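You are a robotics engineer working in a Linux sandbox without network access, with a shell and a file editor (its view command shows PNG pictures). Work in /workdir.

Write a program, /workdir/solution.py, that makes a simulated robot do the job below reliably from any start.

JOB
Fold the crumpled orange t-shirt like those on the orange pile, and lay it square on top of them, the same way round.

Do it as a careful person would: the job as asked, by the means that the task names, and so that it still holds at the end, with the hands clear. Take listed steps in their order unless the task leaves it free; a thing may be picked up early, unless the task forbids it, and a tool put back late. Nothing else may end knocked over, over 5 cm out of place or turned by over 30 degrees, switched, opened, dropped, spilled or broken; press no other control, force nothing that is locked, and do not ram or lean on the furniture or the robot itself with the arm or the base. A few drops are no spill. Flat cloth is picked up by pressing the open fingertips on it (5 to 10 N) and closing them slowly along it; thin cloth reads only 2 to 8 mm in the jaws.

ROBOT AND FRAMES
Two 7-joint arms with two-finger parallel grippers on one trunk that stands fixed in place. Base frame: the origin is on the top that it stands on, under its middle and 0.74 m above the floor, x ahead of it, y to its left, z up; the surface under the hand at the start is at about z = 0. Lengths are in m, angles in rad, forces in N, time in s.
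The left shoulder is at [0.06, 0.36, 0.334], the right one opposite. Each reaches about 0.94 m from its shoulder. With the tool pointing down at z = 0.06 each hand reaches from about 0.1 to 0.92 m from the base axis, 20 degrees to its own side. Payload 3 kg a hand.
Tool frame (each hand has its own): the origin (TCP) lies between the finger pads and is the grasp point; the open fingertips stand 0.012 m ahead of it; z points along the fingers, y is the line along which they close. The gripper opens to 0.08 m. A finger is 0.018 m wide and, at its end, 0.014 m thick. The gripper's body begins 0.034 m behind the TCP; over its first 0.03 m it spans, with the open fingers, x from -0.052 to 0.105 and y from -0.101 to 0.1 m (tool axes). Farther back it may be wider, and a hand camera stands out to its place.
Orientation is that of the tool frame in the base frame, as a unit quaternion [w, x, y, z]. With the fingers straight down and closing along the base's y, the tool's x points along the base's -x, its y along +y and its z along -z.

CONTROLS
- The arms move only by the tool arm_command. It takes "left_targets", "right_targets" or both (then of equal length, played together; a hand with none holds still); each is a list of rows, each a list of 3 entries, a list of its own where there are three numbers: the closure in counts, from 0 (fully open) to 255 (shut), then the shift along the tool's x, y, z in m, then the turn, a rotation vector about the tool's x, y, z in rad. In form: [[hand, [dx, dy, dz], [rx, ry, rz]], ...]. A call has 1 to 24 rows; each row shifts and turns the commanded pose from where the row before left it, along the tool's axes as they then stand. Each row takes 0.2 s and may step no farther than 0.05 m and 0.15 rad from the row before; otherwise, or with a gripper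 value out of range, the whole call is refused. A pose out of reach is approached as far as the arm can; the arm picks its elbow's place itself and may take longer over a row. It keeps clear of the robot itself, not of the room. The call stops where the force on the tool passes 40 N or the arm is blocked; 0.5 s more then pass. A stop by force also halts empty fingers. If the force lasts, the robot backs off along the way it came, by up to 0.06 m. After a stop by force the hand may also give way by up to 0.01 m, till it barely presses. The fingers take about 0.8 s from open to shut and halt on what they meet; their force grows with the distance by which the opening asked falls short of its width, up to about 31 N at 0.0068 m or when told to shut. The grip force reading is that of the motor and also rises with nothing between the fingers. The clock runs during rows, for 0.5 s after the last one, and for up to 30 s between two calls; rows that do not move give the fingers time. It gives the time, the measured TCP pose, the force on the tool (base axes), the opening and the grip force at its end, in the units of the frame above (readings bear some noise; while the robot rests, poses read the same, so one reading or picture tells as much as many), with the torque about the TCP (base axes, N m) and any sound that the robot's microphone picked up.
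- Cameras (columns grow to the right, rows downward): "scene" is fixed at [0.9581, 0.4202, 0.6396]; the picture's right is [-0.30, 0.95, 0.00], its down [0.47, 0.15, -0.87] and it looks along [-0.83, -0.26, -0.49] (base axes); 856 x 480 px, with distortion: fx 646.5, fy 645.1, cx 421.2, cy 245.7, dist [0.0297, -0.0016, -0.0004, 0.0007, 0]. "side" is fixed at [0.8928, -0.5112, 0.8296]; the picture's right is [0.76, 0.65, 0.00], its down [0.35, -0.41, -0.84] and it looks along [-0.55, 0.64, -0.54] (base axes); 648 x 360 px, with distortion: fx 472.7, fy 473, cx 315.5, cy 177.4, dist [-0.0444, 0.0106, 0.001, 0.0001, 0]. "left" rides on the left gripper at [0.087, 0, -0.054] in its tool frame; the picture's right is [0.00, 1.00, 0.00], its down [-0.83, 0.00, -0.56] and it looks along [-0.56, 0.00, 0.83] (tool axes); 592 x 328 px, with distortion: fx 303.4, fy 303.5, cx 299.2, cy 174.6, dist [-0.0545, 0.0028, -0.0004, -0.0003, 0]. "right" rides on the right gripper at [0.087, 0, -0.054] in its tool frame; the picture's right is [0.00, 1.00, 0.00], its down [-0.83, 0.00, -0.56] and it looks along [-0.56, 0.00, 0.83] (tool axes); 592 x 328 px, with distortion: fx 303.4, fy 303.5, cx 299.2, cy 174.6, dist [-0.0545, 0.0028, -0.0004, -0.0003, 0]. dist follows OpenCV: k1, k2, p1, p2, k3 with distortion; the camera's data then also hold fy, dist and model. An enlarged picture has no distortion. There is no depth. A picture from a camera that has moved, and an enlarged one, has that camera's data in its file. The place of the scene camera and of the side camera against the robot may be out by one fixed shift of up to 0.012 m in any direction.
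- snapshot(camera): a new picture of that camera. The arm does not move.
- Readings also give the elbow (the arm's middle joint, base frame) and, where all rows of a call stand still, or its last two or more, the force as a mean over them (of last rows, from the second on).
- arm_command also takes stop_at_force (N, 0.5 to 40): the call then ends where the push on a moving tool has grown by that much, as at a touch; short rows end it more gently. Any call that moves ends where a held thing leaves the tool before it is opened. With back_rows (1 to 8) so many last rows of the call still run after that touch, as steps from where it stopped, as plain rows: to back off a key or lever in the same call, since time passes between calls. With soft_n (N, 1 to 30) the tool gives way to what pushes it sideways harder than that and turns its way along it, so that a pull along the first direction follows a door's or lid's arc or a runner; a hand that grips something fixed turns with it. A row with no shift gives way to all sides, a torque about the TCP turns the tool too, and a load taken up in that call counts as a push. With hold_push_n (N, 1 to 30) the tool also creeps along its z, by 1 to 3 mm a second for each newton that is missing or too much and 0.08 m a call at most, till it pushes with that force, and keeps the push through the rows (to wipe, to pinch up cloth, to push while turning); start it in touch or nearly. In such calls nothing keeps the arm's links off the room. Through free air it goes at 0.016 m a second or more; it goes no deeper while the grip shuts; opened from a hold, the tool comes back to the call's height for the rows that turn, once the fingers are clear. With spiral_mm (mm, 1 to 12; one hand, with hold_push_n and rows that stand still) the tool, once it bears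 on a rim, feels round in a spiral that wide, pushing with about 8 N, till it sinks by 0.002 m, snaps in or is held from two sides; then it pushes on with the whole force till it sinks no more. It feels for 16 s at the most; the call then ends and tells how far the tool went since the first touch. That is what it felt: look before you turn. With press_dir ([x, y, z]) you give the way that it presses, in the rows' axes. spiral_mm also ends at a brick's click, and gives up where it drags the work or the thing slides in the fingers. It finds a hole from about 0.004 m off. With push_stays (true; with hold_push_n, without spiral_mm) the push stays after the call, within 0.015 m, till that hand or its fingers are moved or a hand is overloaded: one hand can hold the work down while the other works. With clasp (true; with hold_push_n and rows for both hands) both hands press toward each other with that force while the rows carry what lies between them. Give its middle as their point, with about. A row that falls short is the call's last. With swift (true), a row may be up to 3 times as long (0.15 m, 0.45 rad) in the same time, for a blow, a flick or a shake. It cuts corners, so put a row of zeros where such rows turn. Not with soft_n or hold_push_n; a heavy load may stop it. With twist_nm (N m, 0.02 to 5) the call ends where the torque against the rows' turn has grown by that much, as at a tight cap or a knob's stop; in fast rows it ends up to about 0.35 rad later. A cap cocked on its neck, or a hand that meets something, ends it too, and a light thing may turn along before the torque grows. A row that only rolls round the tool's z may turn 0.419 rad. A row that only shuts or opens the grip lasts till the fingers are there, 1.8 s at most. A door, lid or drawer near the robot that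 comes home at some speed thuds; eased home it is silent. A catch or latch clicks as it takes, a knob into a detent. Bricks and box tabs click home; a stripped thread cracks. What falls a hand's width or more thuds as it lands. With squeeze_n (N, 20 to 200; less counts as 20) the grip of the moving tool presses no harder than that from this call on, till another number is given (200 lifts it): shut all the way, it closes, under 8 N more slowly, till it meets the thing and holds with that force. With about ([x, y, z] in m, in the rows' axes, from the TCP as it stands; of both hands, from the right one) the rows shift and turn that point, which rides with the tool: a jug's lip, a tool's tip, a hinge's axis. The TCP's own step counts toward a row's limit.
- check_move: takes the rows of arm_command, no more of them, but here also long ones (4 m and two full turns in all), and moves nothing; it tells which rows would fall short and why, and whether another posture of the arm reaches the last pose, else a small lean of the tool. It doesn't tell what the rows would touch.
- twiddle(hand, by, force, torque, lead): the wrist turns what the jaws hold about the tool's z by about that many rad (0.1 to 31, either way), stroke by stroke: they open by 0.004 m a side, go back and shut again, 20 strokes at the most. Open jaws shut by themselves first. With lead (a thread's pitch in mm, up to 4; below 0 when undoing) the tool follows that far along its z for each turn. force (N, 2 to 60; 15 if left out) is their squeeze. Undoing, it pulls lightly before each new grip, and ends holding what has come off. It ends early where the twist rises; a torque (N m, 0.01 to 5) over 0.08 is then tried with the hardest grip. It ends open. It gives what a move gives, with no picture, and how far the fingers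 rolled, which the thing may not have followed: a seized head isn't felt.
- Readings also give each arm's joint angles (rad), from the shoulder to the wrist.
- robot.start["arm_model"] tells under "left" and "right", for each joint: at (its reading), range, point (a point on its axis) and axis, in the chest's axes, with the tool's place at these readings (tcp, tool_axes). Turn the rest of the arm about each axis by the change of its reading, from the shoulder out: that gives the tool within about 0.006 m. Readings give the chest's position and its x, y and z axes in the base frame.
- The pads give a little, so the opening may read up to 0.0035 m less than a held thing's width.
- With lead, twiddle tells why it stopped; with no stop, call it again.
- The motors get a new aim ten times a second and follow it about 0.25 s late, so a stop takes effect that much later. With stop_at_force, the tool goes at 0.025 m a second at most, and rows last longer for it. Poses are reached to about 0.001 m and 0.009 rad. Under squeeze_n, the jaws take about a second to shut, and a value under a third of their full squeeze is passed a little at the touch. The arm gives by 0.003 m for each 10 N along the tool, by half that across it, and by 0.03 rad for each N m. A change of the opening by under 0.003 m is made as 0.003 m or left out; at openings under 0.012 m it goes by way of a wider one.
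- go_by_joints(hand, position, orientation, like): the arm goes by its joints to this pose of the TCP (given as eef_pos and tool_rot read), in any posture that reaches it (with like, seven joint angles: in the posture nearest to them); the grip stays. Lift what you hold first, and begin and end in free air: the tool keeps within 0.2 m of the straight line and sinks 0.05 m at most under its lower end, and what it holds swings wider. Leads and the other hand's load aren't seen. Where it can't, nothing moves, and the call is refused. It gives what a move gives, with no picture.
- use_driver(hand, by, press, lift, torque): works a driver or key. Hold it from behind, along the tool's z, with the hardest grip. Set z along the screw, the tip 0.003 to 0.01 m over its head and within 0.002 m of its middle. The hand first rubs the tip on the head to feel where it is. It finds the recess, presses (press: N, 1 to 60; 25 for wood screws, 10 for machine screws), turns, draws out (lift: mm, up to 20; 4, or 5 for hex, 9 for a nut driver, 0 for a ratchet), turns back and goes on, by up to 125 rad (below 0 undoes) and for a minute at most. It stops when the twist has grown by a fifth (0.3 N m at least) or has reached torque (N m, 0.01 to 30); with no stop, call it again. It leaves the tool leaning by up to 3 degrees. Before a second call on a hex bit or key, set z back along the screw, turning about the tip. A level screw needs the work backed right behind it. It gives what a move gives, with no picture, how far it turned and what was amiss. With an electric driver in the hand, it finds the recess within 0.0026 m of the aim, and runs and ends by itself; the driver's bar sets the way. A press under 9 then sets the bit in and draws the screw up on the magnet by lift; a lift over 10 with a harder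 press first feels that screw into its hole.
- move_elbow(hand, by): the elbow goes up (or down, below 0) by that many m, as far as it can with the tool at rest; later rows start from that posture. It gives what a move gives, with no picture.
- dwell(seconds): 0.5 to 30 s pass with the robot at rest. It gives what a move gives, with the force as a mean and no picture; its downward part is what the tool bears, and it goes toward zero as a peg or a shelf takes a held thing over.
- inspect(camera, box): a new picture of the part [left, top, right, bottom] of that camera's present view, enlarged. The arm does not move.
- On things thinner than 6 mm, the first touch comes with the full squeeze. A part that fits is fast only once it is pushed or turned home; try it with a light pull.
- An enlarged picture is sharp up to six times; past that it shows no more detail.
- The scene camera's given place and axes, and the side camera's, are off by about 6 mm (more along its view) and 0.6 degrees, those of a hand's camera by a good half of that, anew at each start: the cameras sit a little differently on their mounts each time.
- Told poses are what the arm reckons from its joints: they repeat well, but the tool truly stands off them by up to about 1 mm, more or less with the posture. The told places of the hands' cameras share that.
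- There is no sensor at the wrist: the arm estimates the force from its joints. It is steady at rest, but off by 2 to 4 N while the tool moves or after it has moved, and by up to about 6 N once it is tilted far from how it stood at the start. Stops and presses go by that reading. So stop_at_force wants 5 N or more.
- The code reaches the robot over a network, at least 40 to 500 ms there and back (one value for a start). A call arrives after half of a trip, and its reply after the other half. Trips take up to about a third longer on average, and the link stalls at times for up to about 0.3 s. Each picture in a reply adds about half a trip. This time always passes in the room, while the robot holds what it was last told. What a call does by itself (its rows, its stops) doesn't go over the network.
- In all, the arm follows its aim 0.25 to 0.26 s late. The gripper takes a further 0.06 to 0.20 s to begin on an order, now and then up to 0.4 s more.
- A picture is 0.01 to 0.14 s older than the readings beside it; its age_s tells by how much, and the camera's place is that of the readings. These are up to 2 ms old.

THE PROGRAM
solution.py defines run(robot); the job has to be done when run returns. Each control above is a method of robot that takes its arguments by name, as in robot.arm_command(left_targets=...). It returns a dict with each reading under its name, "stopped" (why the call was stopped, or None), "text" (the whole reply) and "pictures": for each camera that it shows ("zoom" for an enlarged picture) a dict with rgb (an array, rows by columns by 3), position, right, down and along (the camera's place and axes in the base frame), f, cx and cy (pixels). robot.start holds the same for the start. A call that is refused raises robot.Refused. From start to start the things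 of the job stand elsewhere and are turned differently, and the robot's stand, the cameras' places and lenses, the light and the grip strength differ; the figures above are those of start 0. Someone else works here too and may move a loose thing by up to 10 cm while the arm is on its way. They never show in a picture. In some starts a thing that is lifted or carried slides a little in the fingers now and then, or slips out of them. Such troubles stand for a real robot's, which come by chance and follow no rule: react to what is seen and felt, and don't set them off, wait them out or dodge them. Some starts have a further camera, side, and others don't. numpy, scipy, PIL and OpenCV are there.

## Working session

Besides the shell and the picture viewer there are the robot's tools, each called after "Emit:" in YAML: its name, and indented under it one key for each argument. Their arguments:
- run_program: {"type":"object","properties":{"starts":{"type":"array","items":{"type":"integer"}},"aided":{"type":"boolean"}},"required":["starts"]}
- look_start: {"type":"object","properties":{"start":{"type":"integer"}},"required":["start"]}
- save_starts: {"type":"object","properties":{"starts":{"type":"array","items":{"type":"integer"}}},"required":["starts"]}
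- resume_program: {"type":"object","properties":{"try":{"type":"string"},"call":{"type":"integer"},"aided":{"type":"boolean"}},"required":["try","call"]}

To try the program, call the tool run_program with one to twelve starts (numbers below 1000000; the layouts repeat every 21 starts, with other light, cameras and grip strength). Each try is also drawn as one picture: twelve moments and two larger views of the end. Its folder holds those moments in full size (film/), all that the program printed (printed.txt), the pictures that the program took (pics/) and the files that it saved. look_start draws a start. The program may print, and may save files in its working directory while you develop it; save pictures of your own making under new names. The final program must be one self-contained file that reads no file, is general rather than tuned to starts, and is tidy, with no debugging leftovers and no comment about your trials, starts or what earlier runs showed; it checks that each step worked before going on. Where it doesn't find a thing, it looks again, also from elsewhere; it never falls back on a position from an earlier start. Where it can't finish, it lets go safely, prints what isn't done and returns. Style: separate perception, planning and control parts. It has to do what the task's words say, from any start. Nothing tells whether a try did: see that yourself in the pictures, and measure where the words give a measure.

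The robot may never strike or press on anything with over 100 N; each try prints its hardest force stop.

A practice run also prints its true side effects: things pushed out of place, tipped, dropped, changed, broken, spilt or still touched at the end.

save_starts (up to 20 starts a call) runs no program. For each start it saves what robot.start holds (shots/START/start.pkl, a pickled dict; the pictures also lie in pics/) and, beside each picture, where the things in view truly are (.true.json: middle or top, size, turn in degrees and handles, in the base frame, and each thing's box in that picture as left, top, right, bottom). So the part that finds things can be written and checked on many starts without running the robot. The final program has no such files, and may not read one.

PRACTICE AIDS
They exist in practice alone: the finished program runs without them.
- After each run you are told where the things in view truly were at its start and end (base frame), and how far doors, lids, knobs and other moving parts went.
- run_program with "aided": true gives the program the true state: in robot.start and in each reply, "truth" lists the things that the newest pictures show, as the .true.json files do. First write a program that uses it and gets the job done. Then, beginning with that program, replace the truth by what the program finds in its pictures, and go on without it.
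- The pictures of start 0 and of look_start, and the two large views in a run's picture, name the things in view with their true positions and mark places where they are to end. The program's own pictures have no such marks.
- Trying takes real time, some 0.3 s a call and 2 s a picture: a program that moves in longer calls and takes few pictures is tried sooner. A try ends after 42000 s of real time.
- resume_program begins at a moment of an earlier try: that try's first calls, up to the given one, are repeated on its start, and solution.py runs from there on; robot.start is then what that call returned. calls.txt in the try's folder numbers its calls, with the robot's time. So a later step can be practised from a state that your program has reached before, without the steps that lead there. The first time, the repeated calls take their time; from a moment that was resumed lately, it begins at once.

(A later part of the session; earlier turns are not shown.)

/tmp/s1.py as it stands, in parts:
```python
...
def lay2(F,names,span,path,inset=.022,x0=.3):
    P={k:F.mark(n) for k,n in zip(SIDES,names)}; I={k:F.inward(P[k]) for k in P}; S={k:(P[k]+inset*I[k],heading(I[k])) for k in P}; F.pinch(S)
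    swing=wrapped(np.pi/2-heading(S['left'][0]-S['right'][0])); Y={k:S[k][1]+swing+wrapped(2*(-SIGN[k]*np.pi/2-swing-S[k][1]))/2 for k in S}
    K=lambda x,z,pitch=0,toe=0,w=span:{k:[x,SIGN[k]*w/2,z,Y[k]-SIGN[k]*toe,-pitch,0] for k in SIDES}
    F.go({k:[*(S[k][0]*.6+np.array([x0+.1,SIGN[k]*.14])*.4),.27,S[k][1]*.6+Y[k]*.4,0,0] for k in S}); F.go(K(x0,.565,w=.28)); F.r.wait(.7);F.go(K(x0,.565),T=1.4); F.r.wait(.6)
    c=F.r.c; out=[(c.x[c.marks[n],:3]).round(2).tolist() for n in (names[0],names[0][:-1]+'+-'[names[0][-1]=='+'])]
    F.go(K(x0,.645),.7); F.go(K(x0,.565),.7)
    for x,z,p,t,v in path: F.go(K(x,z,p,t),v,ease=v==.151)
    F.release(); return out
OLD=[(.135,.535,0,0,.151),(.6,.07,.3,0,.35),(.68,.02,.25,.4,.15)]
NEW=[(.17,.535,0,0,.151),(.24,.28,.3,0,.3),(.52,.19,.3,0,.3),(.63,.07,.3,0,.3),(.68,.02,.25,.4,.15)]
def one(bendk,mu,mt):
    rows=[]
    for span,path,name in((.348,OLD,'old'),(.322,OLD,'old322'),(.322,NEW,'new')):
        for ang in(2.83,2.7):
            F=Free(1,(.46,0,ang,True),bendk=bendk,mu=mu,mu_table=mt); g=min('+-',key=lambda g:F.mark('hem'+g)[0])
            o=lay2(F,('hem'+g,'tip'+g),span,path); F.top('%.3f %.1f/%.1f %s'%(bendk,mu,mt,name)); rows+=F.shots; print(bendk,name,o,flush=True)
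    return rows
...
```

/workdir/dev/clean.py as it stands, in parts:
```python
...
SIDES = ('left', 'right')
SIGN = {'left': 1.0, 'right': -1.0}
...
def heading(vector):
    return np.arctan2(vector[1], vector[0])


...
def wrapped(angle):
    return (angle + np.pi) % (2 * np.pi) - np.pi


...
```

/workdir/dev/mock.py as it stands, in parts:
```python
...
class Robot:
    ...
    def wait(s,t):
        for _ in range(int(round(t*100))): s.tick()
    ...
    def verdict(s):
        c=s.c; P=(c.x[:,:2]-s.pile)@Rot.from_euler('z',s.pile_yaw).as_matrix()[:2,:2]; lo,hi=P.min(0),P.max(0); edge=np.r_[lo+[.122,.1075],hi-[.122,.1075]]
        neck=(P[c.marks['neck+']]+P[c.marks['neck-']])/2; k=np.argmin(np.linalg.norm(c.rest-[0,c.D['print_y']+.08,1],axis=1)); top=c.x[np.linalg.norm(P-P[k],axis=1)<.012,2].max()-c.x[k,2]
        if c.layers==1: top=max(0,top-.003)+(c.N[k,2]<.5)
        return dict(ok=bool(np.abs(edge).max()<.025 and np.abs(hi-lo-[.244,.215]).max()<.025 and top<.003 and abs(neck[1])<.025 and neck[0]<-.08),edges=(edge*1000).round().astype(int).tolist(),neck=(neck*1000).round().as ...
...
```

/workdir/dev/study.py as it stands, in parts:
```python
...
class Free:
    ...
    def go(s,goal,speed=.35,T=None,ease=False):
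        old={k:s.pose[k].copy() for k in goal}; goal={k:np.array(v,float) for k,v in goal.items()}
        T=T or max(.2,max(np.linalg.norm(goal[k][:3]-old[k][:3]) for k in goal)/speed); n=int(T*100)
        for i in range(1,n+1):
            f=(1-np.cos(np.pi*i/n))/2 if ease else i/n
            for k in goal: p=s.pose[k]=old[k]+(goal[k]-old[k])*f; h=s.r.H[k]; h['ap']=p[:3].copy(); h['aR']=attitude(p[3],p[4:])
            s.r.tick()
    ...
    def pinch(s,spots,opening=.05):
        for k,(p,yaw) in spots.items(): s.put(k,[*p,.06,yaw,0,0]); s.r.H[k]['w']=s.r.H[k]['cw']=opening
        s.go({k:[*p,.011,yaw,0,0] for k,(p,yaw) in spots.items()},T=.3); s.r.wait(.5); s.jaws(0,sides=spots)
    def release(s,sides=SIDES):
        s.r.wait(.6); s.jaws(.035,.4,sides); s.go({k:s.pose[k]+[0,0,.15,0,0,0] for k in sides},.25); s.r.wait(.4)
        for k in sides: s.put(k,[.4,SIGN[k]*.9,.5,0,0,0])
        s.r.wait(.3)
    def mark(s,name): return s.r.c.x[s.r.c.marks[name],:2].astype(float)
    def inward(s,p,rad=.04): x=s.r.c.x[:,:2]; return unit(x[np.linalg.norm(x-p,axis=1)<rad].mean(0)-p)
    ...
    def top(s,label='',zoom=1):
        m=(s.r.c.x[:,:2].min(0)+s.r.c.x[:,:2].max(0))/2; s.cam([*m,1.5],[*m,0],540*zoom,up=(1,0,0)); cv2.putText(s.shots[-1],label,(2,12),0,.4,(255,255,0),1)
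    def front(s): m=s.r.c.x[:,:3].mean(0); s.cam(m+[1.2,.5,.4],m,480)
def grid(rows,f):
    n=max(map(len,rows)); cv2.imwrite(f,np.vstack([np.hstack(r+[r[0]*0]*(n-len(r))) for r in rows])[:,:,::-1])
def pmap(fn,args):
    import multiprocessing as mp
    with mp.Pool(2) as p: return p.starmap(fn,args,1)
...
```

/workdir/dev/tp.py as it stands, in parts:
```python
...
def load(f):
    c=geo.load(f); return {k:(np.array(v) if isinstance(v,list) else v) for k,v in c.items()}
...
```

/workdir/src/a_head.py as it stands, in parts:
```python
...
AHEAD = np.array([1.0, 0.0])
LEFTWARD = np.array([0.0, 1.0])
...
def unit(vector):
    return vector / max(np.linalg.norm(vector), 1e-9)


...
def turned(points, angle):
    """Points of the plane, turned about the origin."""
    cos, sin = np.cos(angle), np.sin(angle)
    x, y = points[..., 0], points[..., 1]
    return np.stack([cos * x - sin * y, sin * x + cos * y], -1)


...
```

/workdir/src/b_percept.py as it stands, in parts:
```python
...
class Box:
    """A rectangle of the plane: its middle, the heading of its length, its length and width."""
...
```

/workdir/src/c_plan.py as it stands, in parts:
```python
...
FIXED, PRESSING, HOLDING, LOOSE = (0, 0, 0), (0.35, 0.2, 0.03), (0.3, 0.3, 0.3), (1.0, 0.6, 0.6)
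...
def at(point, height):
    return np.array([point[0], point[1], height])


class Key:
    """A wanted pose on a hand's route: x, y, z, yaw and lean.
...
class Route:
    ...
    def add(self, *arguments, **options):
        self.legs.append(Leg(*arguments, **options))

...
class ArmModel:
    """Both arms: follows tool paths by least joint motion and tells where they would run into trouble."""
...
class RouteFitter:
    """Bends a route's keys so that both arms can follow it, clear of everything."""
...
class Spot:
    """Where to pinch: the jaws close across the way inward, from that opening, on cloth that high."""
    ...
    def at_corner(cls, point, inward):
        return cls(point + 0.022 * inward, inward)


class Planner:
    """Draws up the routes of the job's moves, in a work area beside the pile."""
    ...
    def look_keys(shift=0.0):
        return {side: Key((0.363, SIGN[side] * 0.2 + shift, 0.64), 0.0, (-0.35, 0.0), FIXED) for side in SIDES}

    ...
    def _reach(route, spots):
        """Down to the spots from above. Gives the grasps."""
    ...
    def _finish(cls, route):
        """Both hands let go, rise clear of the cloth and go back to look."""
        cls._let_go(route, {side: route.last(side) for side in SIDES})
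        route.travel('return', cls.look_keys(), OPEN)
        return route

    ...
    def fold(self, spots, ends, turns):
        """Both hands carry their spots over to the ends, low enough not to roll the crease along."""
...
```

View /tmp/a.png

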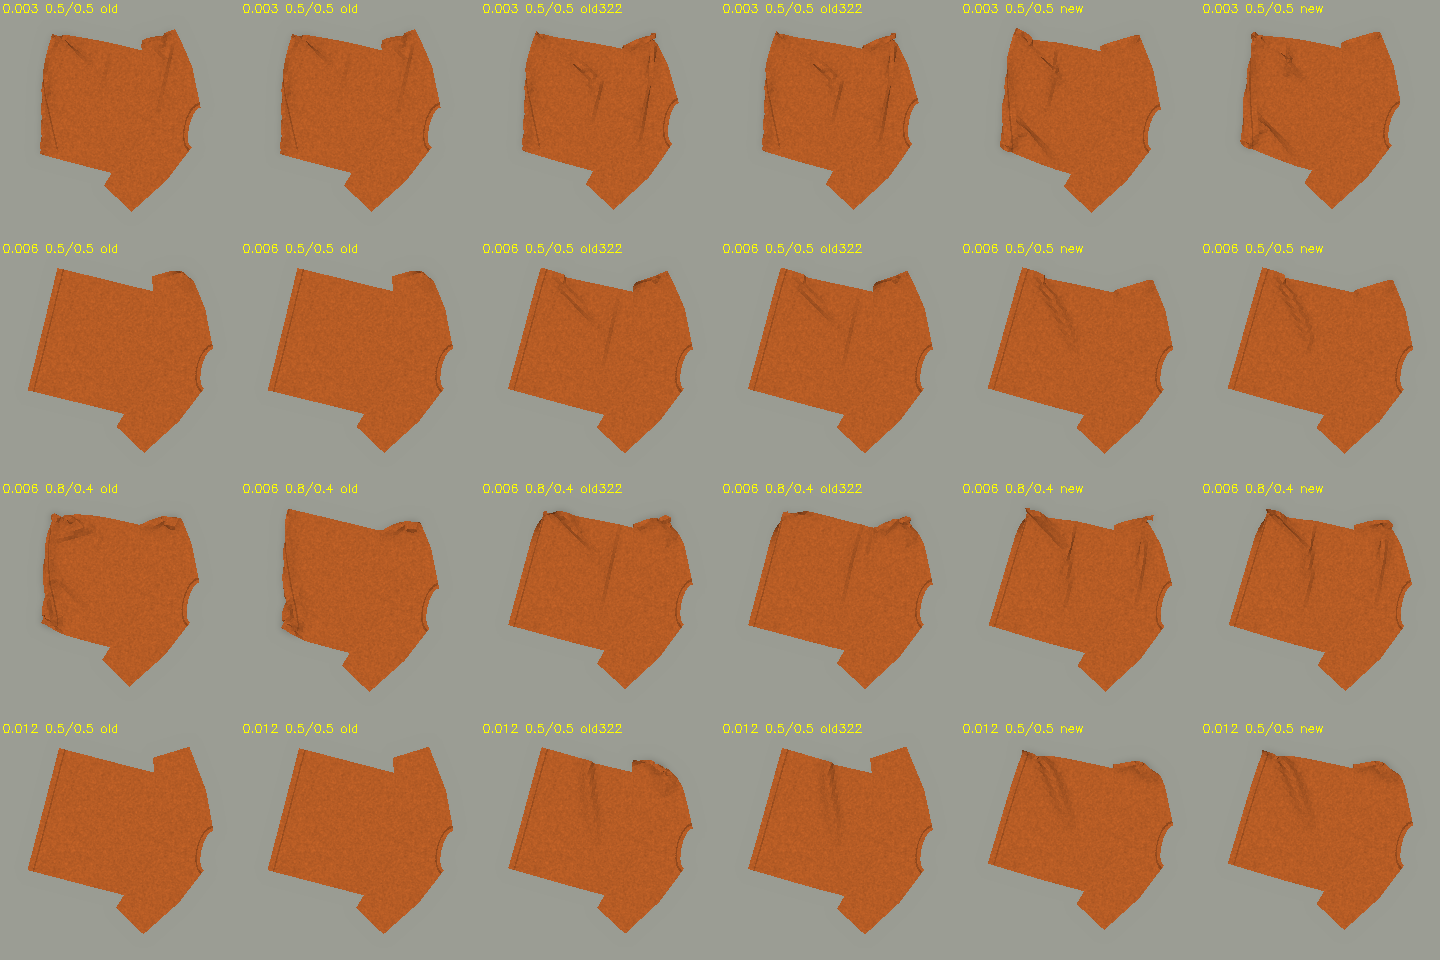

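```bash
cd /workdir; python3 - <<'E'
s=open('/tmp/s1.py').read()
s=s[:s.index('def one(')]
s=s.replace("out=[(c.x[c.marks[n],:3]).round(2).tolist()","out=[c.x[c.marks[n],:3].astype(float).round(2).tolist()")
open('/workdir/dev/lay2.py','w').write(s)
E
cat > /tmp/s2.py <<'E'
import sys; sys.path.insert(0,'/workdir/dev')
from lay2 import *
N2=[(.2,.53,0,0,.151),(.22,.22,.3,0,.3),(.55,.17,.3,0,.3),(.63,.07,.3,0,.3),(.68,.02,.25,.4,.15)]
N3=[(.2,.53,0,0,.151),(.22,.3,.3,0,.3),(.45,.3,.3,0,.3),(.68,.2,.3,0,.3),(.68,.02,.25,.4,.15)]
N4=[(.2,.53,0,0,.151),(.24,.28,.3,0,.3),(.74,.2,.3,0,.3),(.68,.02,.25,.4,.15)]
N5=[(.135,.535,0,0,.151),(.74,.2,.3,0,.35),(.68,.02,.25,.4,.15)]
def one(bendk,mu,mt,layers):
    rows=[]
    for path,name in((OLD,'old'),(NEW,'new'),(N2,'n2'),(N3,'n3'),(N4,'n4'),(N5,'n5')):
        F=Free(1,(.46,0,2.83,False),bendk=bendk,mu=mu,mu_table=mt,layers=layers); g=max('+-',key=lambda g:F.mark('hem'+g)[0])
        o=lay2(F,('hem'+g,'tip'+g),.338,path); F.top('%.3f %.1f/%.1f L%d %s'%(bendk,mu,mt,layers,name)); rows+=F.shots
    print(bendk,o); return rows
grid(pmap(one,[(.006,.5,.5,1),(.009,.5,.5,1),(.006,.8,.4,1),(.006,.4,.8,1),(.008,.5,.5,2)]),'/tmp/a.png')
E
time python3 /tmp/s2.py
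```

```text
0.006 [[0.3, 0.18, 0.56], [0.36, 0.13, 0.25]]
0.006 [[0.3, 0.18, 0.56], [0.36, 0.13, 0.25]]
0.009 [[0.3, 0.19, 0.56], [0.38, 0.15, 0.25]]
0.006 [[0.29, 0.18, 0.55], [0.36, 0.13, 0.25]]
0.008 [[0.3, 0.19, 0.56], [0.35, 0.25, 0.25]]
real	1m53.329s
user	2m50.228s
sys	0m0.277s
```

View /tmp/a.png

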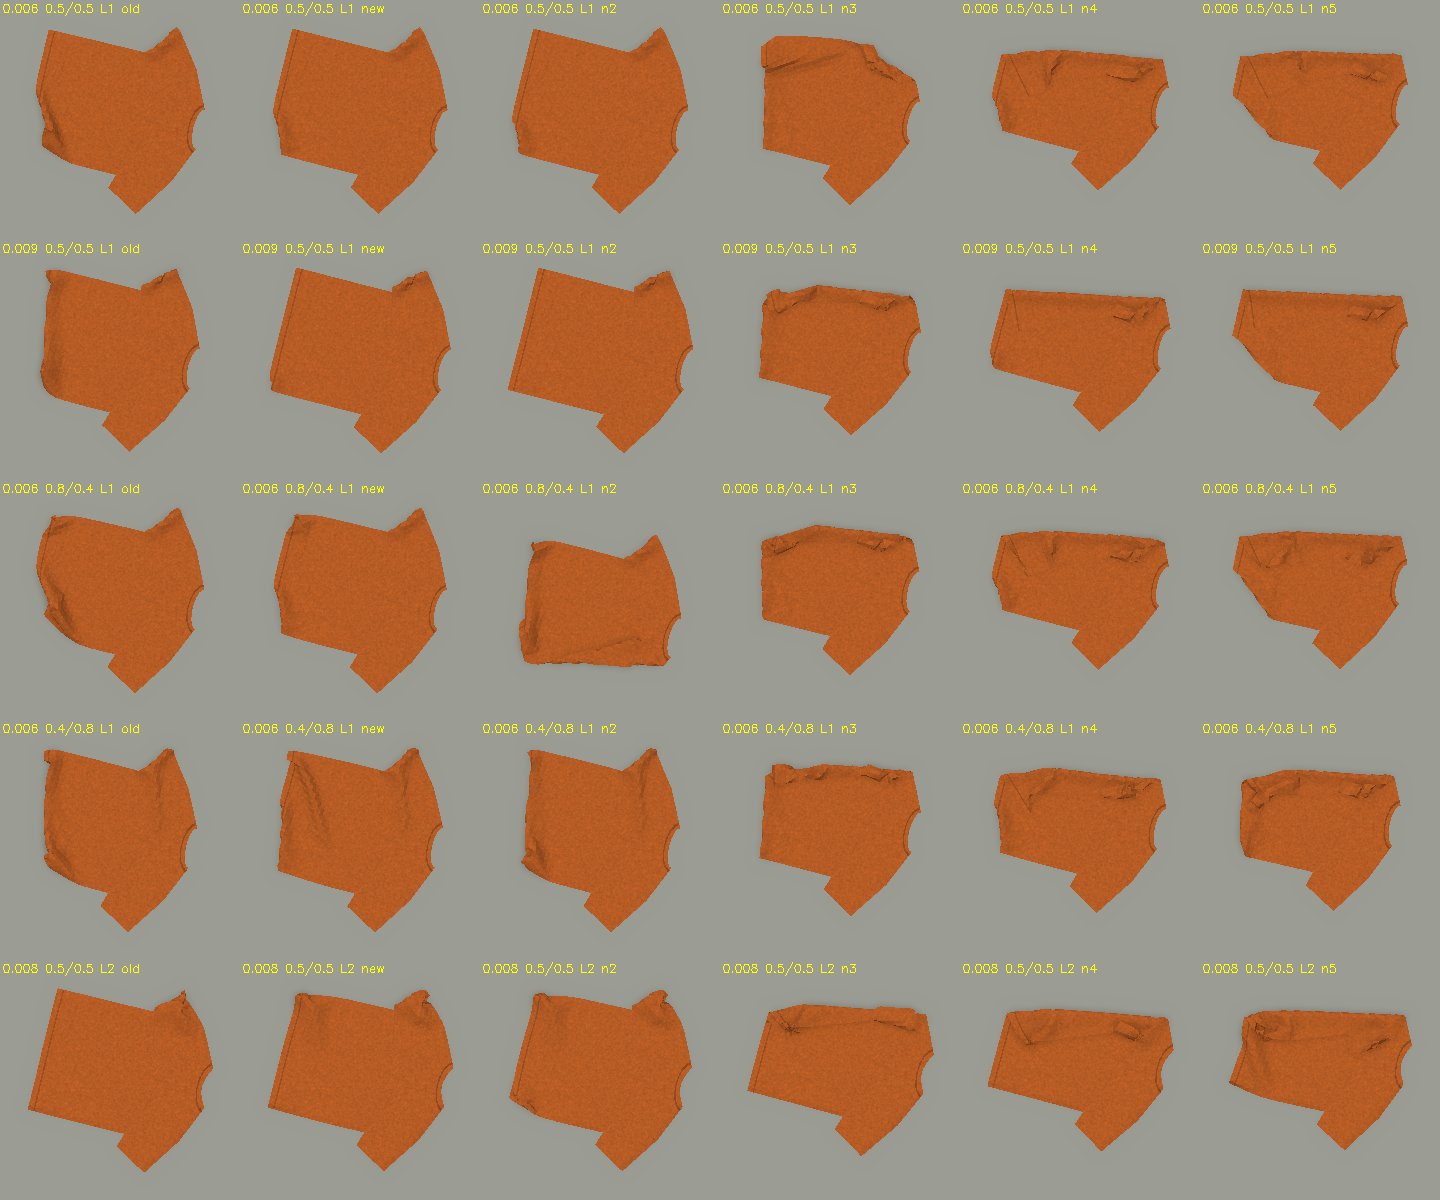

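```bash
cd /workdir; cat > /tmp/s3.py <<'E'
import sys; sys.path.insert(0,'/workdir/dev')
from study import *
import copy
def hang(F,names,span,inset=.022,x0=.3):
    P={k:F.mark(n) for k,n in zip(SIDES,names)}; I={k:F.inward(P[k]) for k in P}; S={k:(P[k]+inset*I[k],heading(I[k])) for k in P}; F.pinch(S)
    swing=wrapped(np.pi/2-heading(S['left'][0]-S['right'][0])); Y={k:S[k][1]+swing+wrapped(2*(-SIGN[k]*np.pi/2-swing-S[k][1]))/2 for k in S}
    K=lambda x,z,pitch=0,toe=0,y=0,w=span:{k:[x,y+SIGN[k]*w/2,z,Y[k]-SIGN[k]*toe,-pitch,0] for k in SIDES}
    F.go({k:[*(S[k][0]*.6+np.array([x0+.1,SIGN[k]*.14])*.4),.27,S[k][1]*.6+Y[k]*.4,0,0] for k in S}); F.go(K(x0,.565,w=.28)); F.r.wait(.7);F.go(K(x0,.565),T=1.4); F.r.wait(.6)
    return K
def err(F):
    c=F.r.c; X=c.x[:,:2]-c.x[:,:2].mean(0); R=c.rest[:,:2]-c.rest[:,:2].mean(0); U,_,Vt=np.linalg.svd(R.T@X); e=np.linalg.norm(R@U@Vt-X,axis=1)
    return e[c.rest[:,1]<.2].max(),e[(c.rest[:,1]>.2)&(abs(c.rest[:,0])<.2)].max()
END=[(.63,.07,.3,0,0,.3),(.68,.02,.25,.4,0,.15)]
P={'old':[(.135,.535,0,0,0,.151),(.6,.07,.3,0,0,.35),END[1]],
 'new':[(.17,.535,0,0,0,.151),(.24,.28,.3,0,0,.3),(.52,.19,.3,0,0,.3)]+END,
 'a':[(.17,.535,0,0,0,.151),(.22,.29,.3,0,0,.3),(.42,.27,.3,0,0,.3)]+END,
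 'b':[(.17,.535,0,0,0,.151),(.22,.25,.3,0,0,.3),(.42,.25,.3,0,0,.3)]+END,
 'c':[(.17,.535,0,0,.07,.151),(.24,.28,.3,0,.07,.3),(.44,.25,.3,0,0,.3)]+END,
 'd':[(.17,.535,0,0,0,.151),(.24,.28,.3,0,0,.3),(.38,.28,.3,0,0,.3),(.36,.33,.3,0,0,.3)]+END,
 'e':[(.17,.535,0,0,0,.151),(.22,.28,.3,0,0,.3),(.42,.27,.3,0,0,.3),(.25,.5,0,0,0,.35),(.17,.535,0,0,0,.151),(.22,.29,.3,0,0,.3),(.42,.27,.3,0,0,.3)]+END,
 'f':[(.2,.535,0,0,0,.151),(.27,.28,.3,0,0,.3),(.45,.25,.3,0,0,.3)]+END}
def one(bendk,mu,mt,flip):
    F0=Free(1,(.46,0,2.83,flip),bendk=bendk,mu=mu,mu_table=mt); g=(min if flip else max)('+-',key=lambda g:F0.mark('hem'+g)[0]); K=hang(F0,('hem'+g,'tip'+g),.338); rows=[]; out=''
    for name,path in P.items():
        F=copy.deepcopy(F0)
        for x,z,p,t,y,v in path: F.go(K(x,z,p,t,y),v,ease=v==.151)
        F.release(); e=err(F); F.top('%s %.0f %.0f'%(name,e[0]*1e3,e[1]*1e3),.9); rows+=[F.shots[0][10:-10,10:-10]]; out+=' %s %3.0f/%3.0f'%(name,e[0]*1e3,e[1]*1e3)
    print(bendk,mu,mt,flip,out,flush=True); return rows
grid(pmap(one,[(.005,.5,.5,False),(.008,.5,.5,False),(.006,.8,.4,False),(.006,.4,.8,False),(.007,.7,.7,False),(.005,.5,.5,True)]),'/tmp/a.png')
E
time python3 /tmp/s3.py
```

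```text
0.005 0.5 0.5 False  old 140/ 19 new 104/ 20 a 104/ 33 b  71/ 87 c  71/ 19 d 119/ 20 e 104/123 f 103/ 20
0.008 0.5 0.5 False  old 135/ 20 new  50/ 20 a 110/ 20 b 140/ 19 c   1/ 21 d  94/ 20 e 100/ 20 f  61/ 20
0.006 0.8 0.4 False  old 118/ 20 new  69/ 20 a 115/ 25 b  87/ 19 c  52/ 20 d 120/ 20 e 120/ 20 f  83/ 20
0.006 0.4 0.8 False  old 137/ 22 new  90/ 22 a 104/ 22 b  72/ 22 c  53/ 33 d  87/ 22 e 122/ 22 f  92/ 22
0.005 0.5 0.5 True  old  72/  4 new 123/  3 a  72/ 20 b 181/  7 c  73/ 20 d 127/ 24 e 104/  3 f 100/ 24
0.007 0.7 0.7 False  old 128/ 20 new 110/ 20 a 111/ 20 b  23/ 20 c   4/ 30 d  98/ 20 e 124/ 20 f  77/ 20
real	1m4.854s
user	2m7.406s
sys	0m0.248s
```

```bash
cd /workdir; python3 - <<'E'
s=open('/tmp/s3.py').read()
a=s.index("P={'old'"); b=s.index("def one(")
s=s[:a]+"""S=lambda y,x=.17:(x,.535,0,0,y,.151)
P={'c':[S(.07),(.24,.28,.3,0,.07,.3),(.44,.25,.3,0,0,.3)]+END,
 'g':[S(.12),(.24,.28,.3,0,.12,.3),(.44,.25,.3,0,0,.3)]+END,
 'h':[S(.12),(.24,.28,.3,0,.12,.3),(.36,.25,.3,0,0,.3),(.52,.19,.3,0,0,.3)]+END,
 'i':[S(.12),(.24,.28,.3,0,.12,.3),(.52,.19,.3,0,0,.3)]+END,
 'j':[S(.12,.2),(.27,.29,.3,0,.12,.3),(.44,.25,.3,0,0,.3)]+END,
 'k':[S(.12),(.25,.31,.3,0,.12,.3),(.42,.25,.3,0,-.03,.3),(.52,.19,.3,0,0,.3)]+END,
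 'l':[S(.12,.15),(.34,.3,.3,0,.12,.3),(.48,.21,.3,0,0,.3)]+END,
 'm':[S(.16),(.24,.28,.3,0,.16,.3),(.48,.22,.3,0,0,.3)]+END}
"""+s[b:]
open('/tmp/s4.py','w').write(s)
E
time python3 /tmp/s4.py
```

```text
0.005 0.5 0.5 False  c  71/ 19 g  19/ 21 h  22/137 i  21/ 93 j  42/164 k  80/ 19 l  27/ 12 m  28/152
0.008 0.5 0.5 False  c   1/ 21 g  27/ 35 h  84/ 41 i 100/ 37 j  26/ 39 k   3/ 81 l   2/ 23 m   2/ 22
0.006 0.4 0.8 False  c  53/ 33 g  13/ 37 h  16/147 i  21/123 j  26/ 95 k  26/175 l  29/ 32 m  24/165
0.006 0.8 0.4 False  c  52/ 20 g 123/143 h 137/162 i 119/143 j  38/127 k  30/ 29 l  43/ 19 m  39/142
0.005 0.5 0.5 True  c  73/ 20 g 145/ 20 h 100/ 20 i  55/  3 j   3/ 25 k   3/ 19 l 137/  7 m 169/ 10
0.007 0.7 0.7 False  c   4/ 30 g  83/ 22 h  77/ 22 i  81/145 j  23/ 47 k  12/ 19 l  24/ 32 m  15/172
real	1m6.394s
user	2m10.152s
sys	0m0.379s
```

View /tmp/a.png

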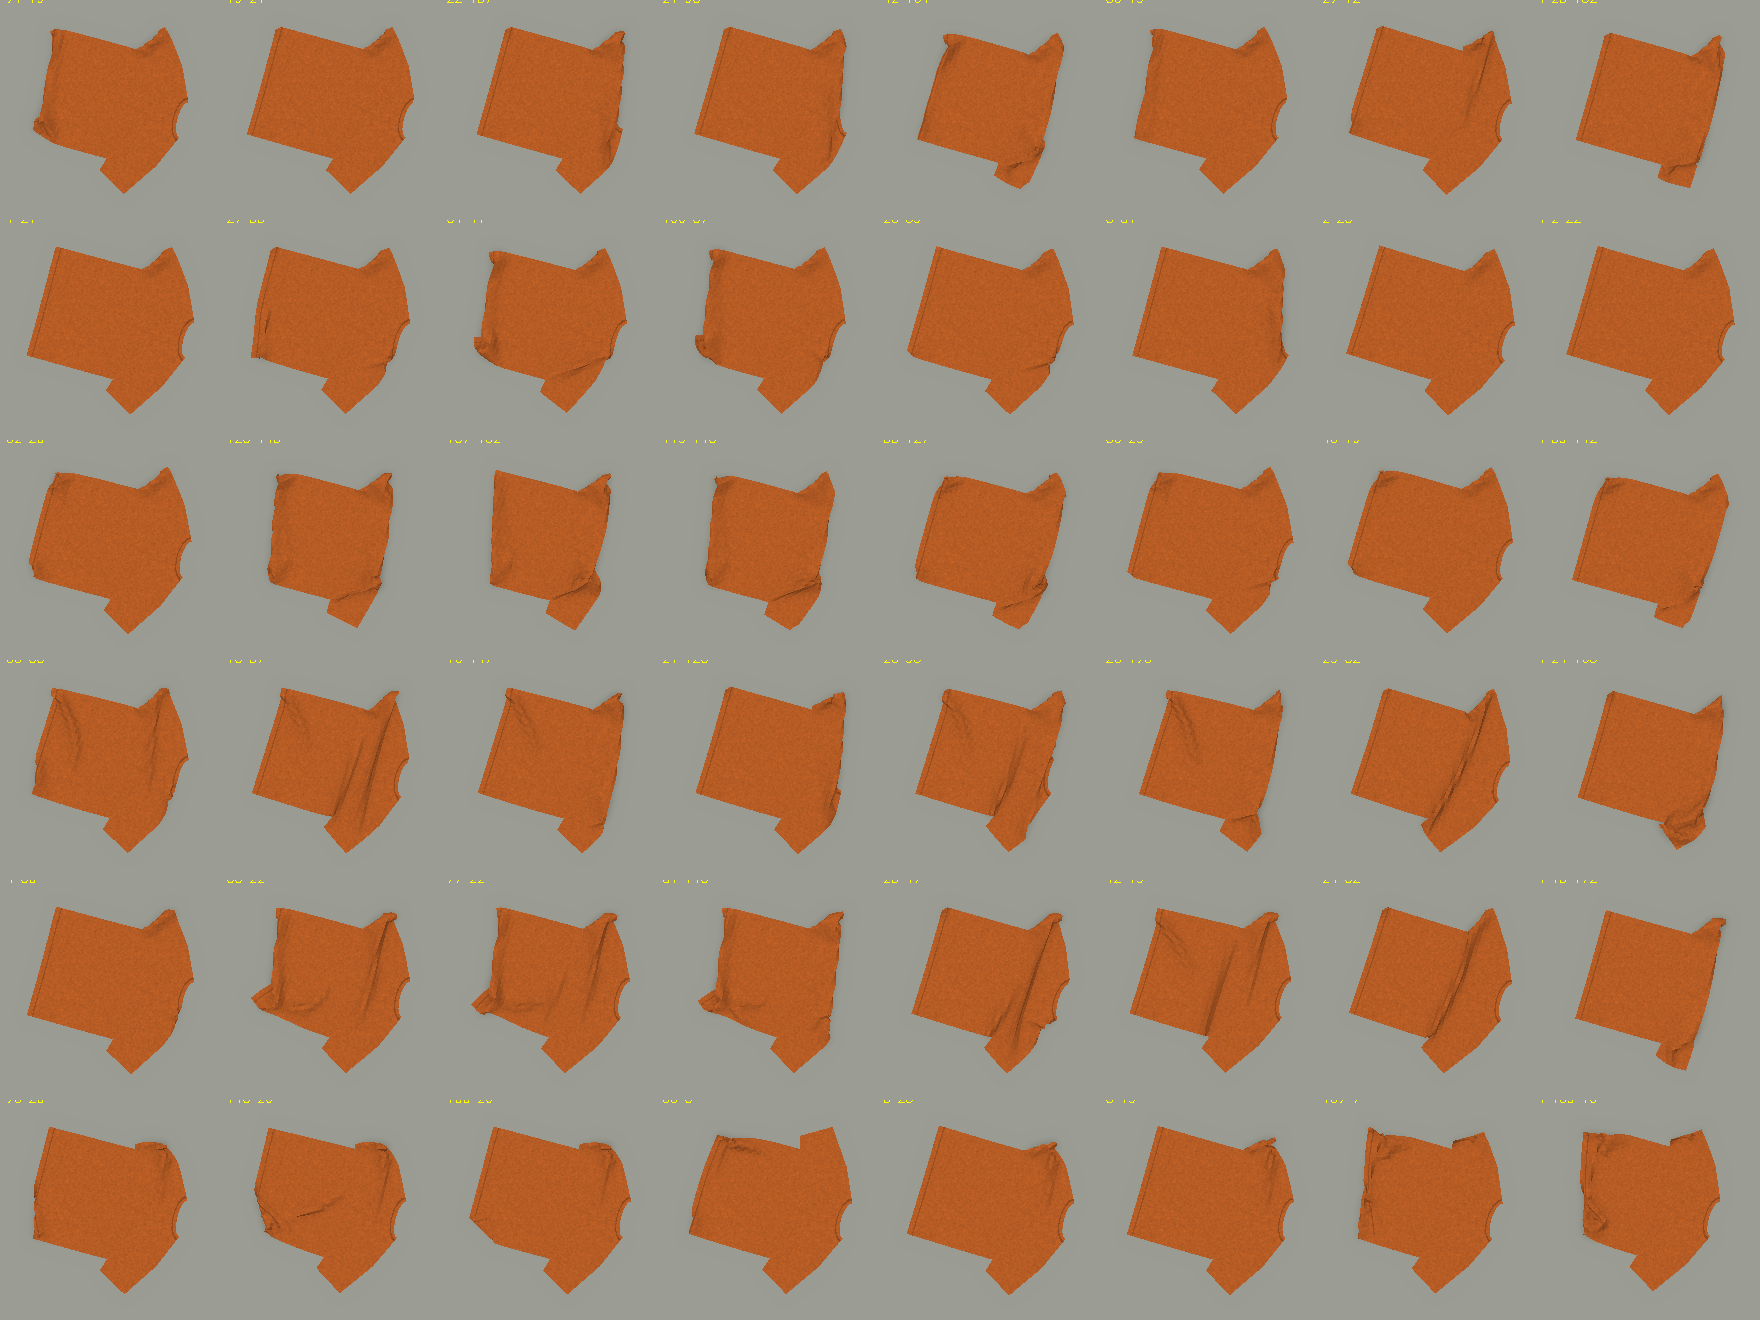

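```bash
cd /workdir; cat > dev/h2.py <<'E'
import sys; sys.path.insert(0,'/workdir/dev')
from study import *
import copy
def hang(F,names,depth,span=None,inset=.022,x0=.3,opening=.05,less=.006):
    P={k:F.mark(n) for k,n in zip(SIDES,names)}; I={k:F.inward(P[k]) for k in P}; S={k:(P[k]+inset*I[k],heading(I[k])) for k in P}; F.pinch(S,opening)
    c=F.r.c; A,B=(c.rest[F.r.H[k]['held'][0],:2] for k in SIDES)
    span=span or np.linalg.norm(A[:,None]-B,axis=2).min()+.018-less
    swing=wrapped(np.pi/2-heading(S['left'][0]-S['right'][0])); Y={k:S[k][1]+swing+wrapped(2*(-SIGN[k]*np.pi/2-swing-S[k][1]))/2 for k in S}
    K=lambda x,z,pitch=0,toe=0,y=0,w=span:{k:[x,y+SIGN[k]*w/2,z,Y[k]-SIGN[k]*toe,-pitch,0] for k in SIDES}
    F.go({k:[*(S[k][0]*.6+np.array([x0+.1,SIGN[k]*span*.42])*.4),.55*depth,S[k][1]*.6+Y[k]*.4,0,0] for k in S}); F.go(K(x0,depth+.07,w=span-.05)); F.r.wait(.7);F.go(K(x0,depth+.07),T=1.4); F.r.wait(.6)
    return K
def run(F,K,path):
    for x,z,p,t,y,v in path: F.go(K(x,z,p,t,y),v,ease=v==.151)
    F.release()
END=[(.63,.07,.3,0,0,.3),(.68,.02,.25,.4,0,.15)]
CASES=[(.005,.5,.5),(.008,.5,.5),(.006,.8,.4),(.006,.4,.8),(.007,.7,.7),(.004,.4,.4)]
def order(F,n): return [n+g for g in sorted('+-',key=lambda g:-F.mark(n+g)[1])]
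def snap(F,t): F.top(t,.9); return F.shots[-1][:-10,10:-10]
E
cat > /tmp/s5.py <<'E'
import sys; sys.path.insert(0,'/workdir/dev')
from h2 import *
def one(bendk,mu,mt):
    row=[]
    for n in('hem','sh'):
        for ang in(-1.57,1.57):
            F0=Free(1,(.45,0,ang,False),bendk=bendk,mu=mu,mu_table=mt); flip=F0.mark(n+'+')[0]<.45; d=.46 if n=='hem' else .42; K=hang(F0,order(F0,n),d)
            for nm,path in(('45',[(.14,d+.04,0,0,0,.151)]+END),('steep',[(.17,d+.04,0,0,0,.151),(.24,.33,.3,0,0,.3),(.44,.25,.3,0,0,.3)]+END)):
                F=copy.deepcopy(F0); run(F,K,path); row.append(snap(F,'%s flip%d %s'%(n,flip,nm)))
    return row
grid(pmap(one,CASES),'/tmp/a.png')
E
time python3 /tmp/s5.py
```

```text
real	1m36.771s
user	3m8.772s
sys	0m0.450s
```

View /tmp/a.png

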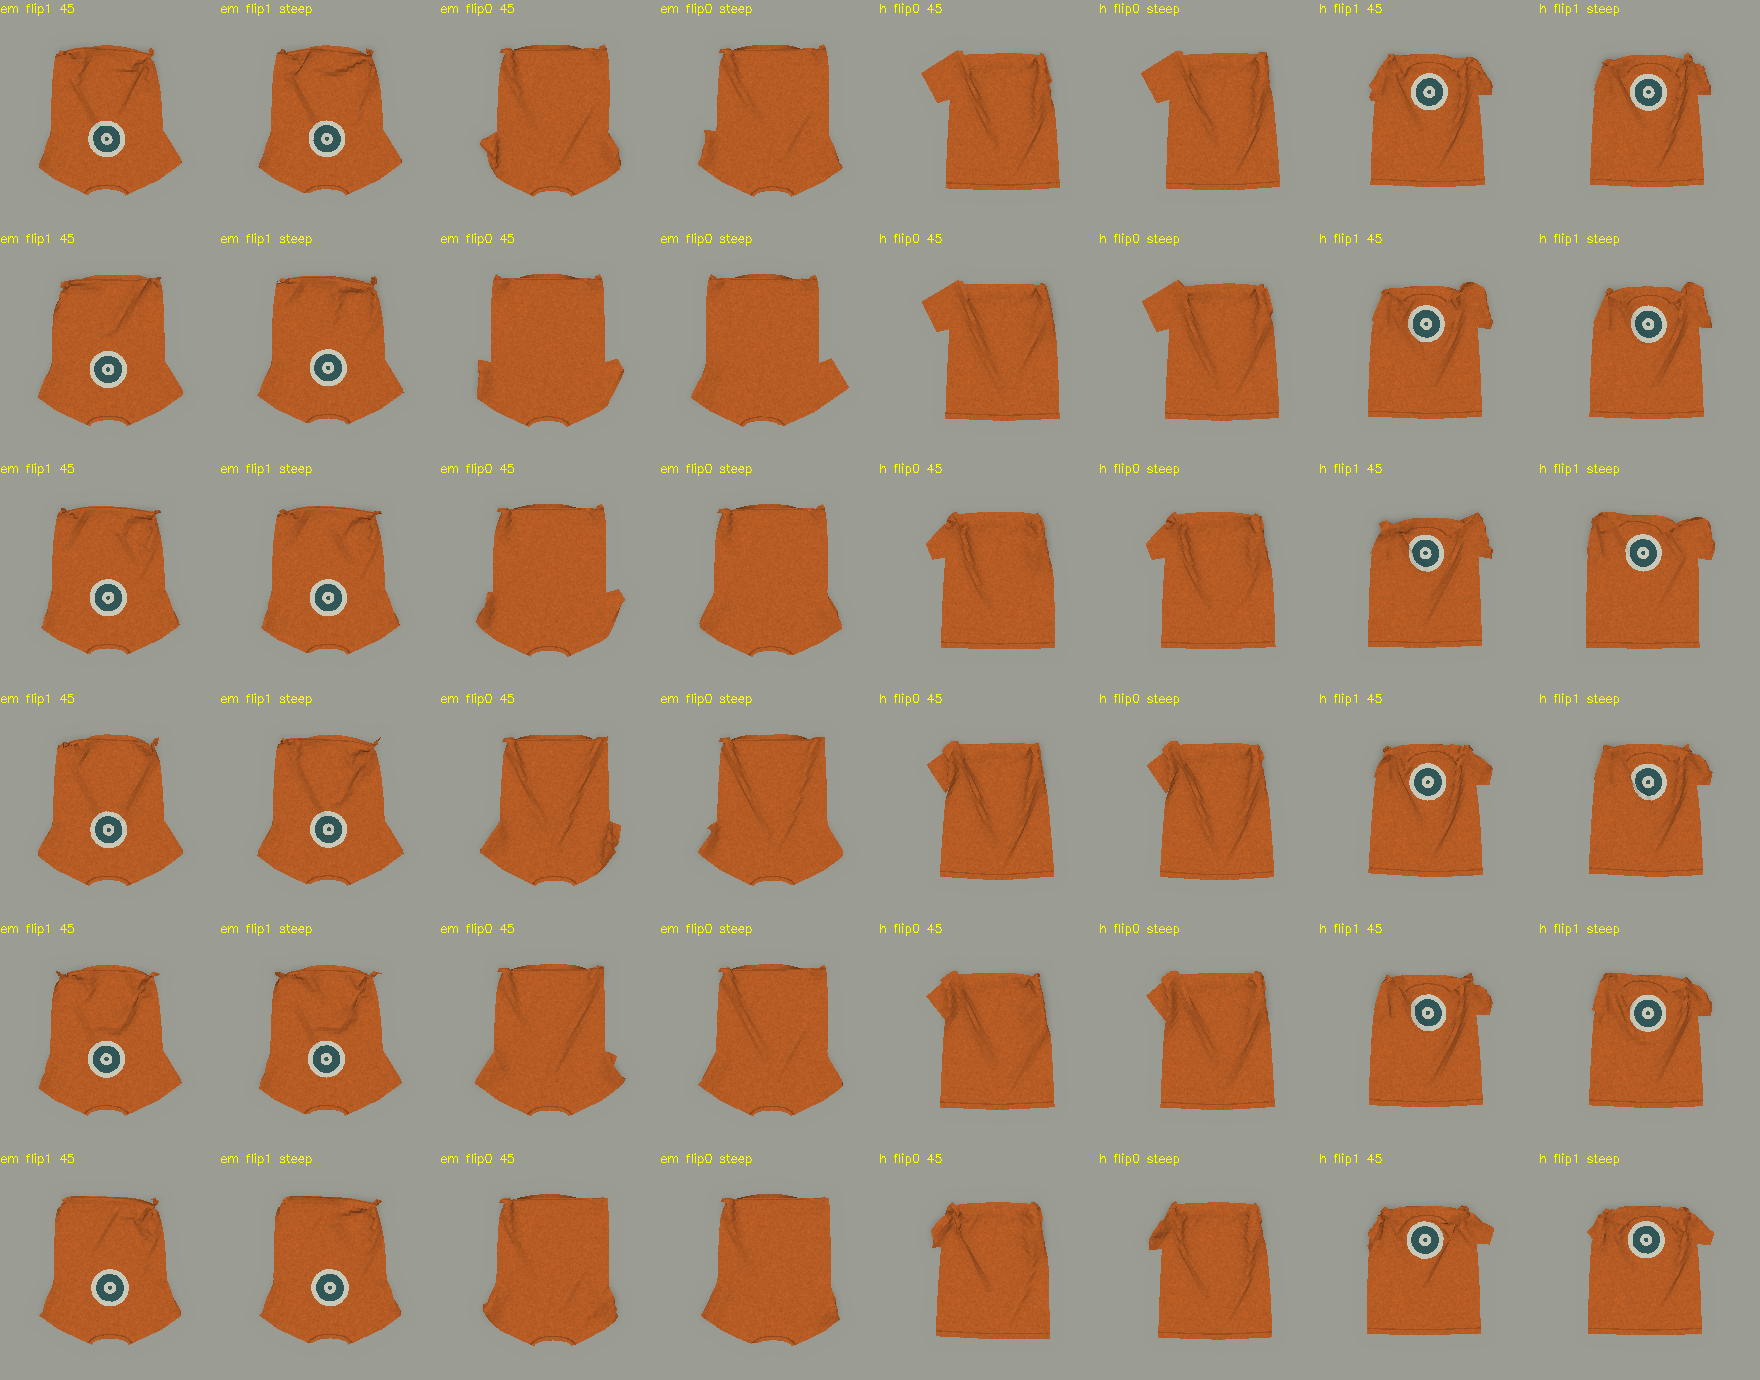

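```bash
cd /workdir; cat > /tmp/f2.py <<'E'
import sys,os,time; os.environ['OMP_NUM_THREADS']=os.environ['OPENBLAS_NUM_THREADS']='1'
import pickle
exec(''.join(open('/workdir/src/'+f).read() for f in('a_head.py','b_percept.py','c_plan.py')))
M=ArmModel(pickle.load(open('/workdir/shots/0/start.pkl','rb')))
POS=[k.wanted for k in Planner.look_keys().values()]; Q=np.array([[.49,-.3,0,1.5,0,2.2,.49]]*2)
def fit(r,pile):
    F=RouteFitter(M,r,POS,Q,pile); ok=F.fit(); w=F.worst
    return '%5.1f'%r.cost if ok else 'X%.0f k%d l%.1f'%(w.max(),w.max(0).argmax(),F.times[w.max(1).argmax()])
def hemlay(P,spots,hem,mid):
    route=Route(); grasps=P._reach(route,spots); pts={k:s.point for k,s in spots.items()}; swing=wrapped(np.pi/2-heading(pts['left']-pts['right']))
    def yaw(side,share=1,extra=0):
        return share*(swing+wrapped(2*(-SIGN[side]*np.pi/2-swing-heading(spots[side].inward)))/2)+extra
    def keys(x,z,pitch=0,toe=0,slack=HOLDING): return {k:Key((x,mid+SIGN[k]*.15,z),yaw(k,extra=SIGN[k]*toe),AHEAD*pitch,slack,grasps[k]) for k in SIDES}
    c=(pts['left']+pts['right'])/2; hang=keys(.5,.53,slack=LOOSE)
    route.add('lift',{k:Key(at(.6*c+.4*np.array([.5,mid])+turned(pts[k]-c,.4*swing)*.85,.27),yaw(k,.4),grasp=grasps[k],play=.02) for k in SIDES})
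    route.add('lift',hang); route.add('lay',keys(hem+.55,.5,.6,slack=LOOSE)); route.add('lay',keys(hem+.09,.07,0)); route.add('lay',keys(hem+.015,.02,0,.4))
    return P._finish(route)
def one(px,py):
    pile=Box(np.array([px,py]),0.,np.array([.23,.2])); P=Planner(pile); out=[]
    hem=min(.24,px+.37-.49); mid=min(0,py-.38); pt=lambda u,v:np.array([hem+v,mid+u]); up=AHEAD; ac=LEFTWARD
    for case in(1,-1):
        m=min(0,py-.145-.27); far=np.array([min(.68,px+.34)+.015,m+case*.182]); U=np.array([-.255,-case*.967]); A=np.array([.967,-case*.255])
        S=[Spot.at_corner(far,unit(U-A)),Spot.at_corner(far-A*.35,unit(U+A))]
        for o in(1,-1): out.append(('AB'[case<0]+('Lf' if o>0 else 'Ln'),fit(hemlay(P,dict(zip(SIDES[::o],S)),hem,mid),pile)))
    def spots(sg): return [Spot.at_corner(pt(sg*.175,0),unit(up-sg*ac)),Spot.at_corner(pt(sg*.268,.353),unit(-sg*ac-.1*up))]
    for sg in(1,-1):
      for o in(1,-1):
        S=dict(zip(SIDES[::o],spots(sg))); E={k:s.point-2*ac*((s.point-pt(sg*.115,0))@ac) for k,s in S.items()}
        out.append(('s%+d%s'%(sg,'Ln' if o>0 else 'Lf'),fit(P.fold(S,E,dict(zip(SIDES[::o],(wrapped(heading(up+sg*ac)-heading(up-sg*ac)),0)))),pile)))
    S={k:Spot(pt(SIGN[k]*.078,.018),ac,.003) for k in SIDES}; E={k:s.point+up*.42 for k,s in S.items()}
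    out.append(('half',fit(P.fold(S,E,dict.fromkeys(SIDES,0)),pile)))
    print(px,py,' | '.join('%s %s'%o for o in out),flush=True)
import multiprocessing as mp
with mp.Pool(2) as p: p.starmap(one,[(.32,.33),(.32,.38),(.37,.38),(.27,.53)],1)
E
time python3 /tmp/f2.py
```

```text
0.32 0.33 ALf  11.5 | ALn   8.6 | BLf X5 k0 l4.0 | BLn  11.7 | s+1Ln   9.7 | s+1Lf  12.2 | s-1Ln   2.8 | s-1Lf  13.2 | half  24.4
0.32 0.38 ALf   7.6 | ALn  11.4 | BLf X5 k0 l4.0 | BLn   9.7 | s+1Ln   5.2 | s+1Lf   2.0 | s-1Ln   2.3 | s-1Lf   8.8 | half  26.1
0.37 0.38 ALf   7.7 | ALn   5.7 | BLf X8 k0 l5.0 | BLn   8.3 | s+1Ln   6.0 | s+1Lf   2.8 | s-1Ln   2.4 | s-1Lf X5 k0 l4.0 | half  17.7
0.27 0.53 ALf  13.0 | ALn  10.5 | BLf  22.0 | BLn  11.6 | s+1Ln   8.8 | s+1Lf   4.5 | s-1Ln   4.3 | s-1Lf   9.6 | half  28.2
real	0m43.415s
user	1m8.074s
sys	0m8.912s
```

```bash
cd /workdir; cat > /tmp/s6.py <<'E'
import sys; sys.path.insert(0,'/workdir/dev')
from h2 import *
def sides(F,w=(.108,.123)):
    mid=(F.mark('neck+')+F.mark('neck-')+F.mark('hem+')+F.mark('hem-'))[1]/4
    for sg in (-1,1):
        g=max('+-',key=lambda g:sg*F.mark('hem'+g)[1]); S={}; E={}
        for k,n,ww in zip(SIDES,('hem','tip'),w): p=F.mark(n+g); i=F.inward(p); S[k]=(p+.022*i,heading(i)); E[k]=np.array([S[k][0][0],2*(mid+sg*ww)-S[k][0][1]])
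        fold(F,S,E,{'left':-sg*np.pi/2,'right':0})
    return mid
def half(F,mid,short=.04,across=.078):
    x=F.r.c.x; lo=x[:,0].min(); S={}
    for k in SIDES: y=mid+SIGN[k]*across; S[k]=(np.array([x[abs(x[:,1]-y)<.012,0].max()-.015,y]),np.pi/2)
    fold(F,S,{k:np.array([lo+short,S[k][0][1]]) for k in S},dict.fromkeys(SIDES,0),z0=.03)
def place(F,mid,across=.068):
    x=F.r.c.x; hi,lo=x[:,0].max(),x[:,0].min(); L=hi-lo-.035; F.r.pile=np.array([.2,.45]); F.r.pile_yaw=np.pi
    S={k:(np.array([hi-.017,mid+SIGN[k]*across]),0.) for k in SIDES}; F.pinch(S)
    K=lambda x,y,z,p=0:{k:[x,y+SIGN[k]*across,z,0,p,0] for k in SIDES}
    F.go(K(hi-.017-.45*L,mid,.75*L),.3); F.go(K(hi-.017-.45*L,mid,.125+L),.25); F.front(); e=.2-(hi-lo)/2+.045
    F.go(K(e+L+.01,.45,.105+L,.3),.2,ease=True); F.r.wait(.5); F.go(K(e+.06,.45,.115,.45),.2); F.go(K(e,.45,.075,.3),.1); F.release()
def one(bendk,mu,mt,layers=1):
    F=Free(1,(.45,0,-1.57,True),bendk=bendk,mu=mu,mu_table=mt,layers=layers); K=hang(F,order(F,'hem'),.46,less=-.004); run(F,K,[(.14,.5,0,0,0,.151)]+END); snap(F,'lay')
    mid=sides(F); F.top('strip %s'%np.ptp(F.r.c.x[:,:3],axis=0).round(3),1.1); half(F,mid); F.top('%s'%np.ptp(F.r.c.x[:,:3],axis=0).round(3),1.8)
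    place(F,mid); F.top('%s'%np.ptp(F.r.c.x[:,:3],axis=0).round(3),1.8); print(bendk,F.r.verdict()); return F.shots
if __name__=='__main__': grid(pmap(one,CASES[:5]+[(.006,.5,.5,2)]),'/tmp/a.png')
E
time python3 /tmp/s6.py
```

```text
0.005 {'ok': False, 'edges': [52, -29, -26, 29], 'neck': [-57, -17], 'top': 0.01, 'zmax': 0.099}
0.006 {'ok': False, 'edges': [16, -38, -20, 29], 'neck': [-61, 11], 'top': 0.0, 'zmax': 0.098}
0.007 {'ok': False, 'edges': [48, -27, -18, -14], 'neck': [-65, -12], 'top': 0.0, 'zmax': 0.093}
0.008 {'ok': False, 'edges': [29, -18, -15, 17], 'neck': [-44, 4], 'top': 0.0, 'zmax': 0.106}
0.006 {'ok': False, 'edges': [45, -46, -20, 48], 'neck': [-64, -42], 'top': 0.006, 'zmax': 0.101}
0.006 {'ok': False, 'edges': [24, -30, -13, 28], 'neck': [-86, 24], 'top': 0.008, 'zmax': 0.106}
real	1m7.875s
user	1m54.198s
sys	0m0.268s
```

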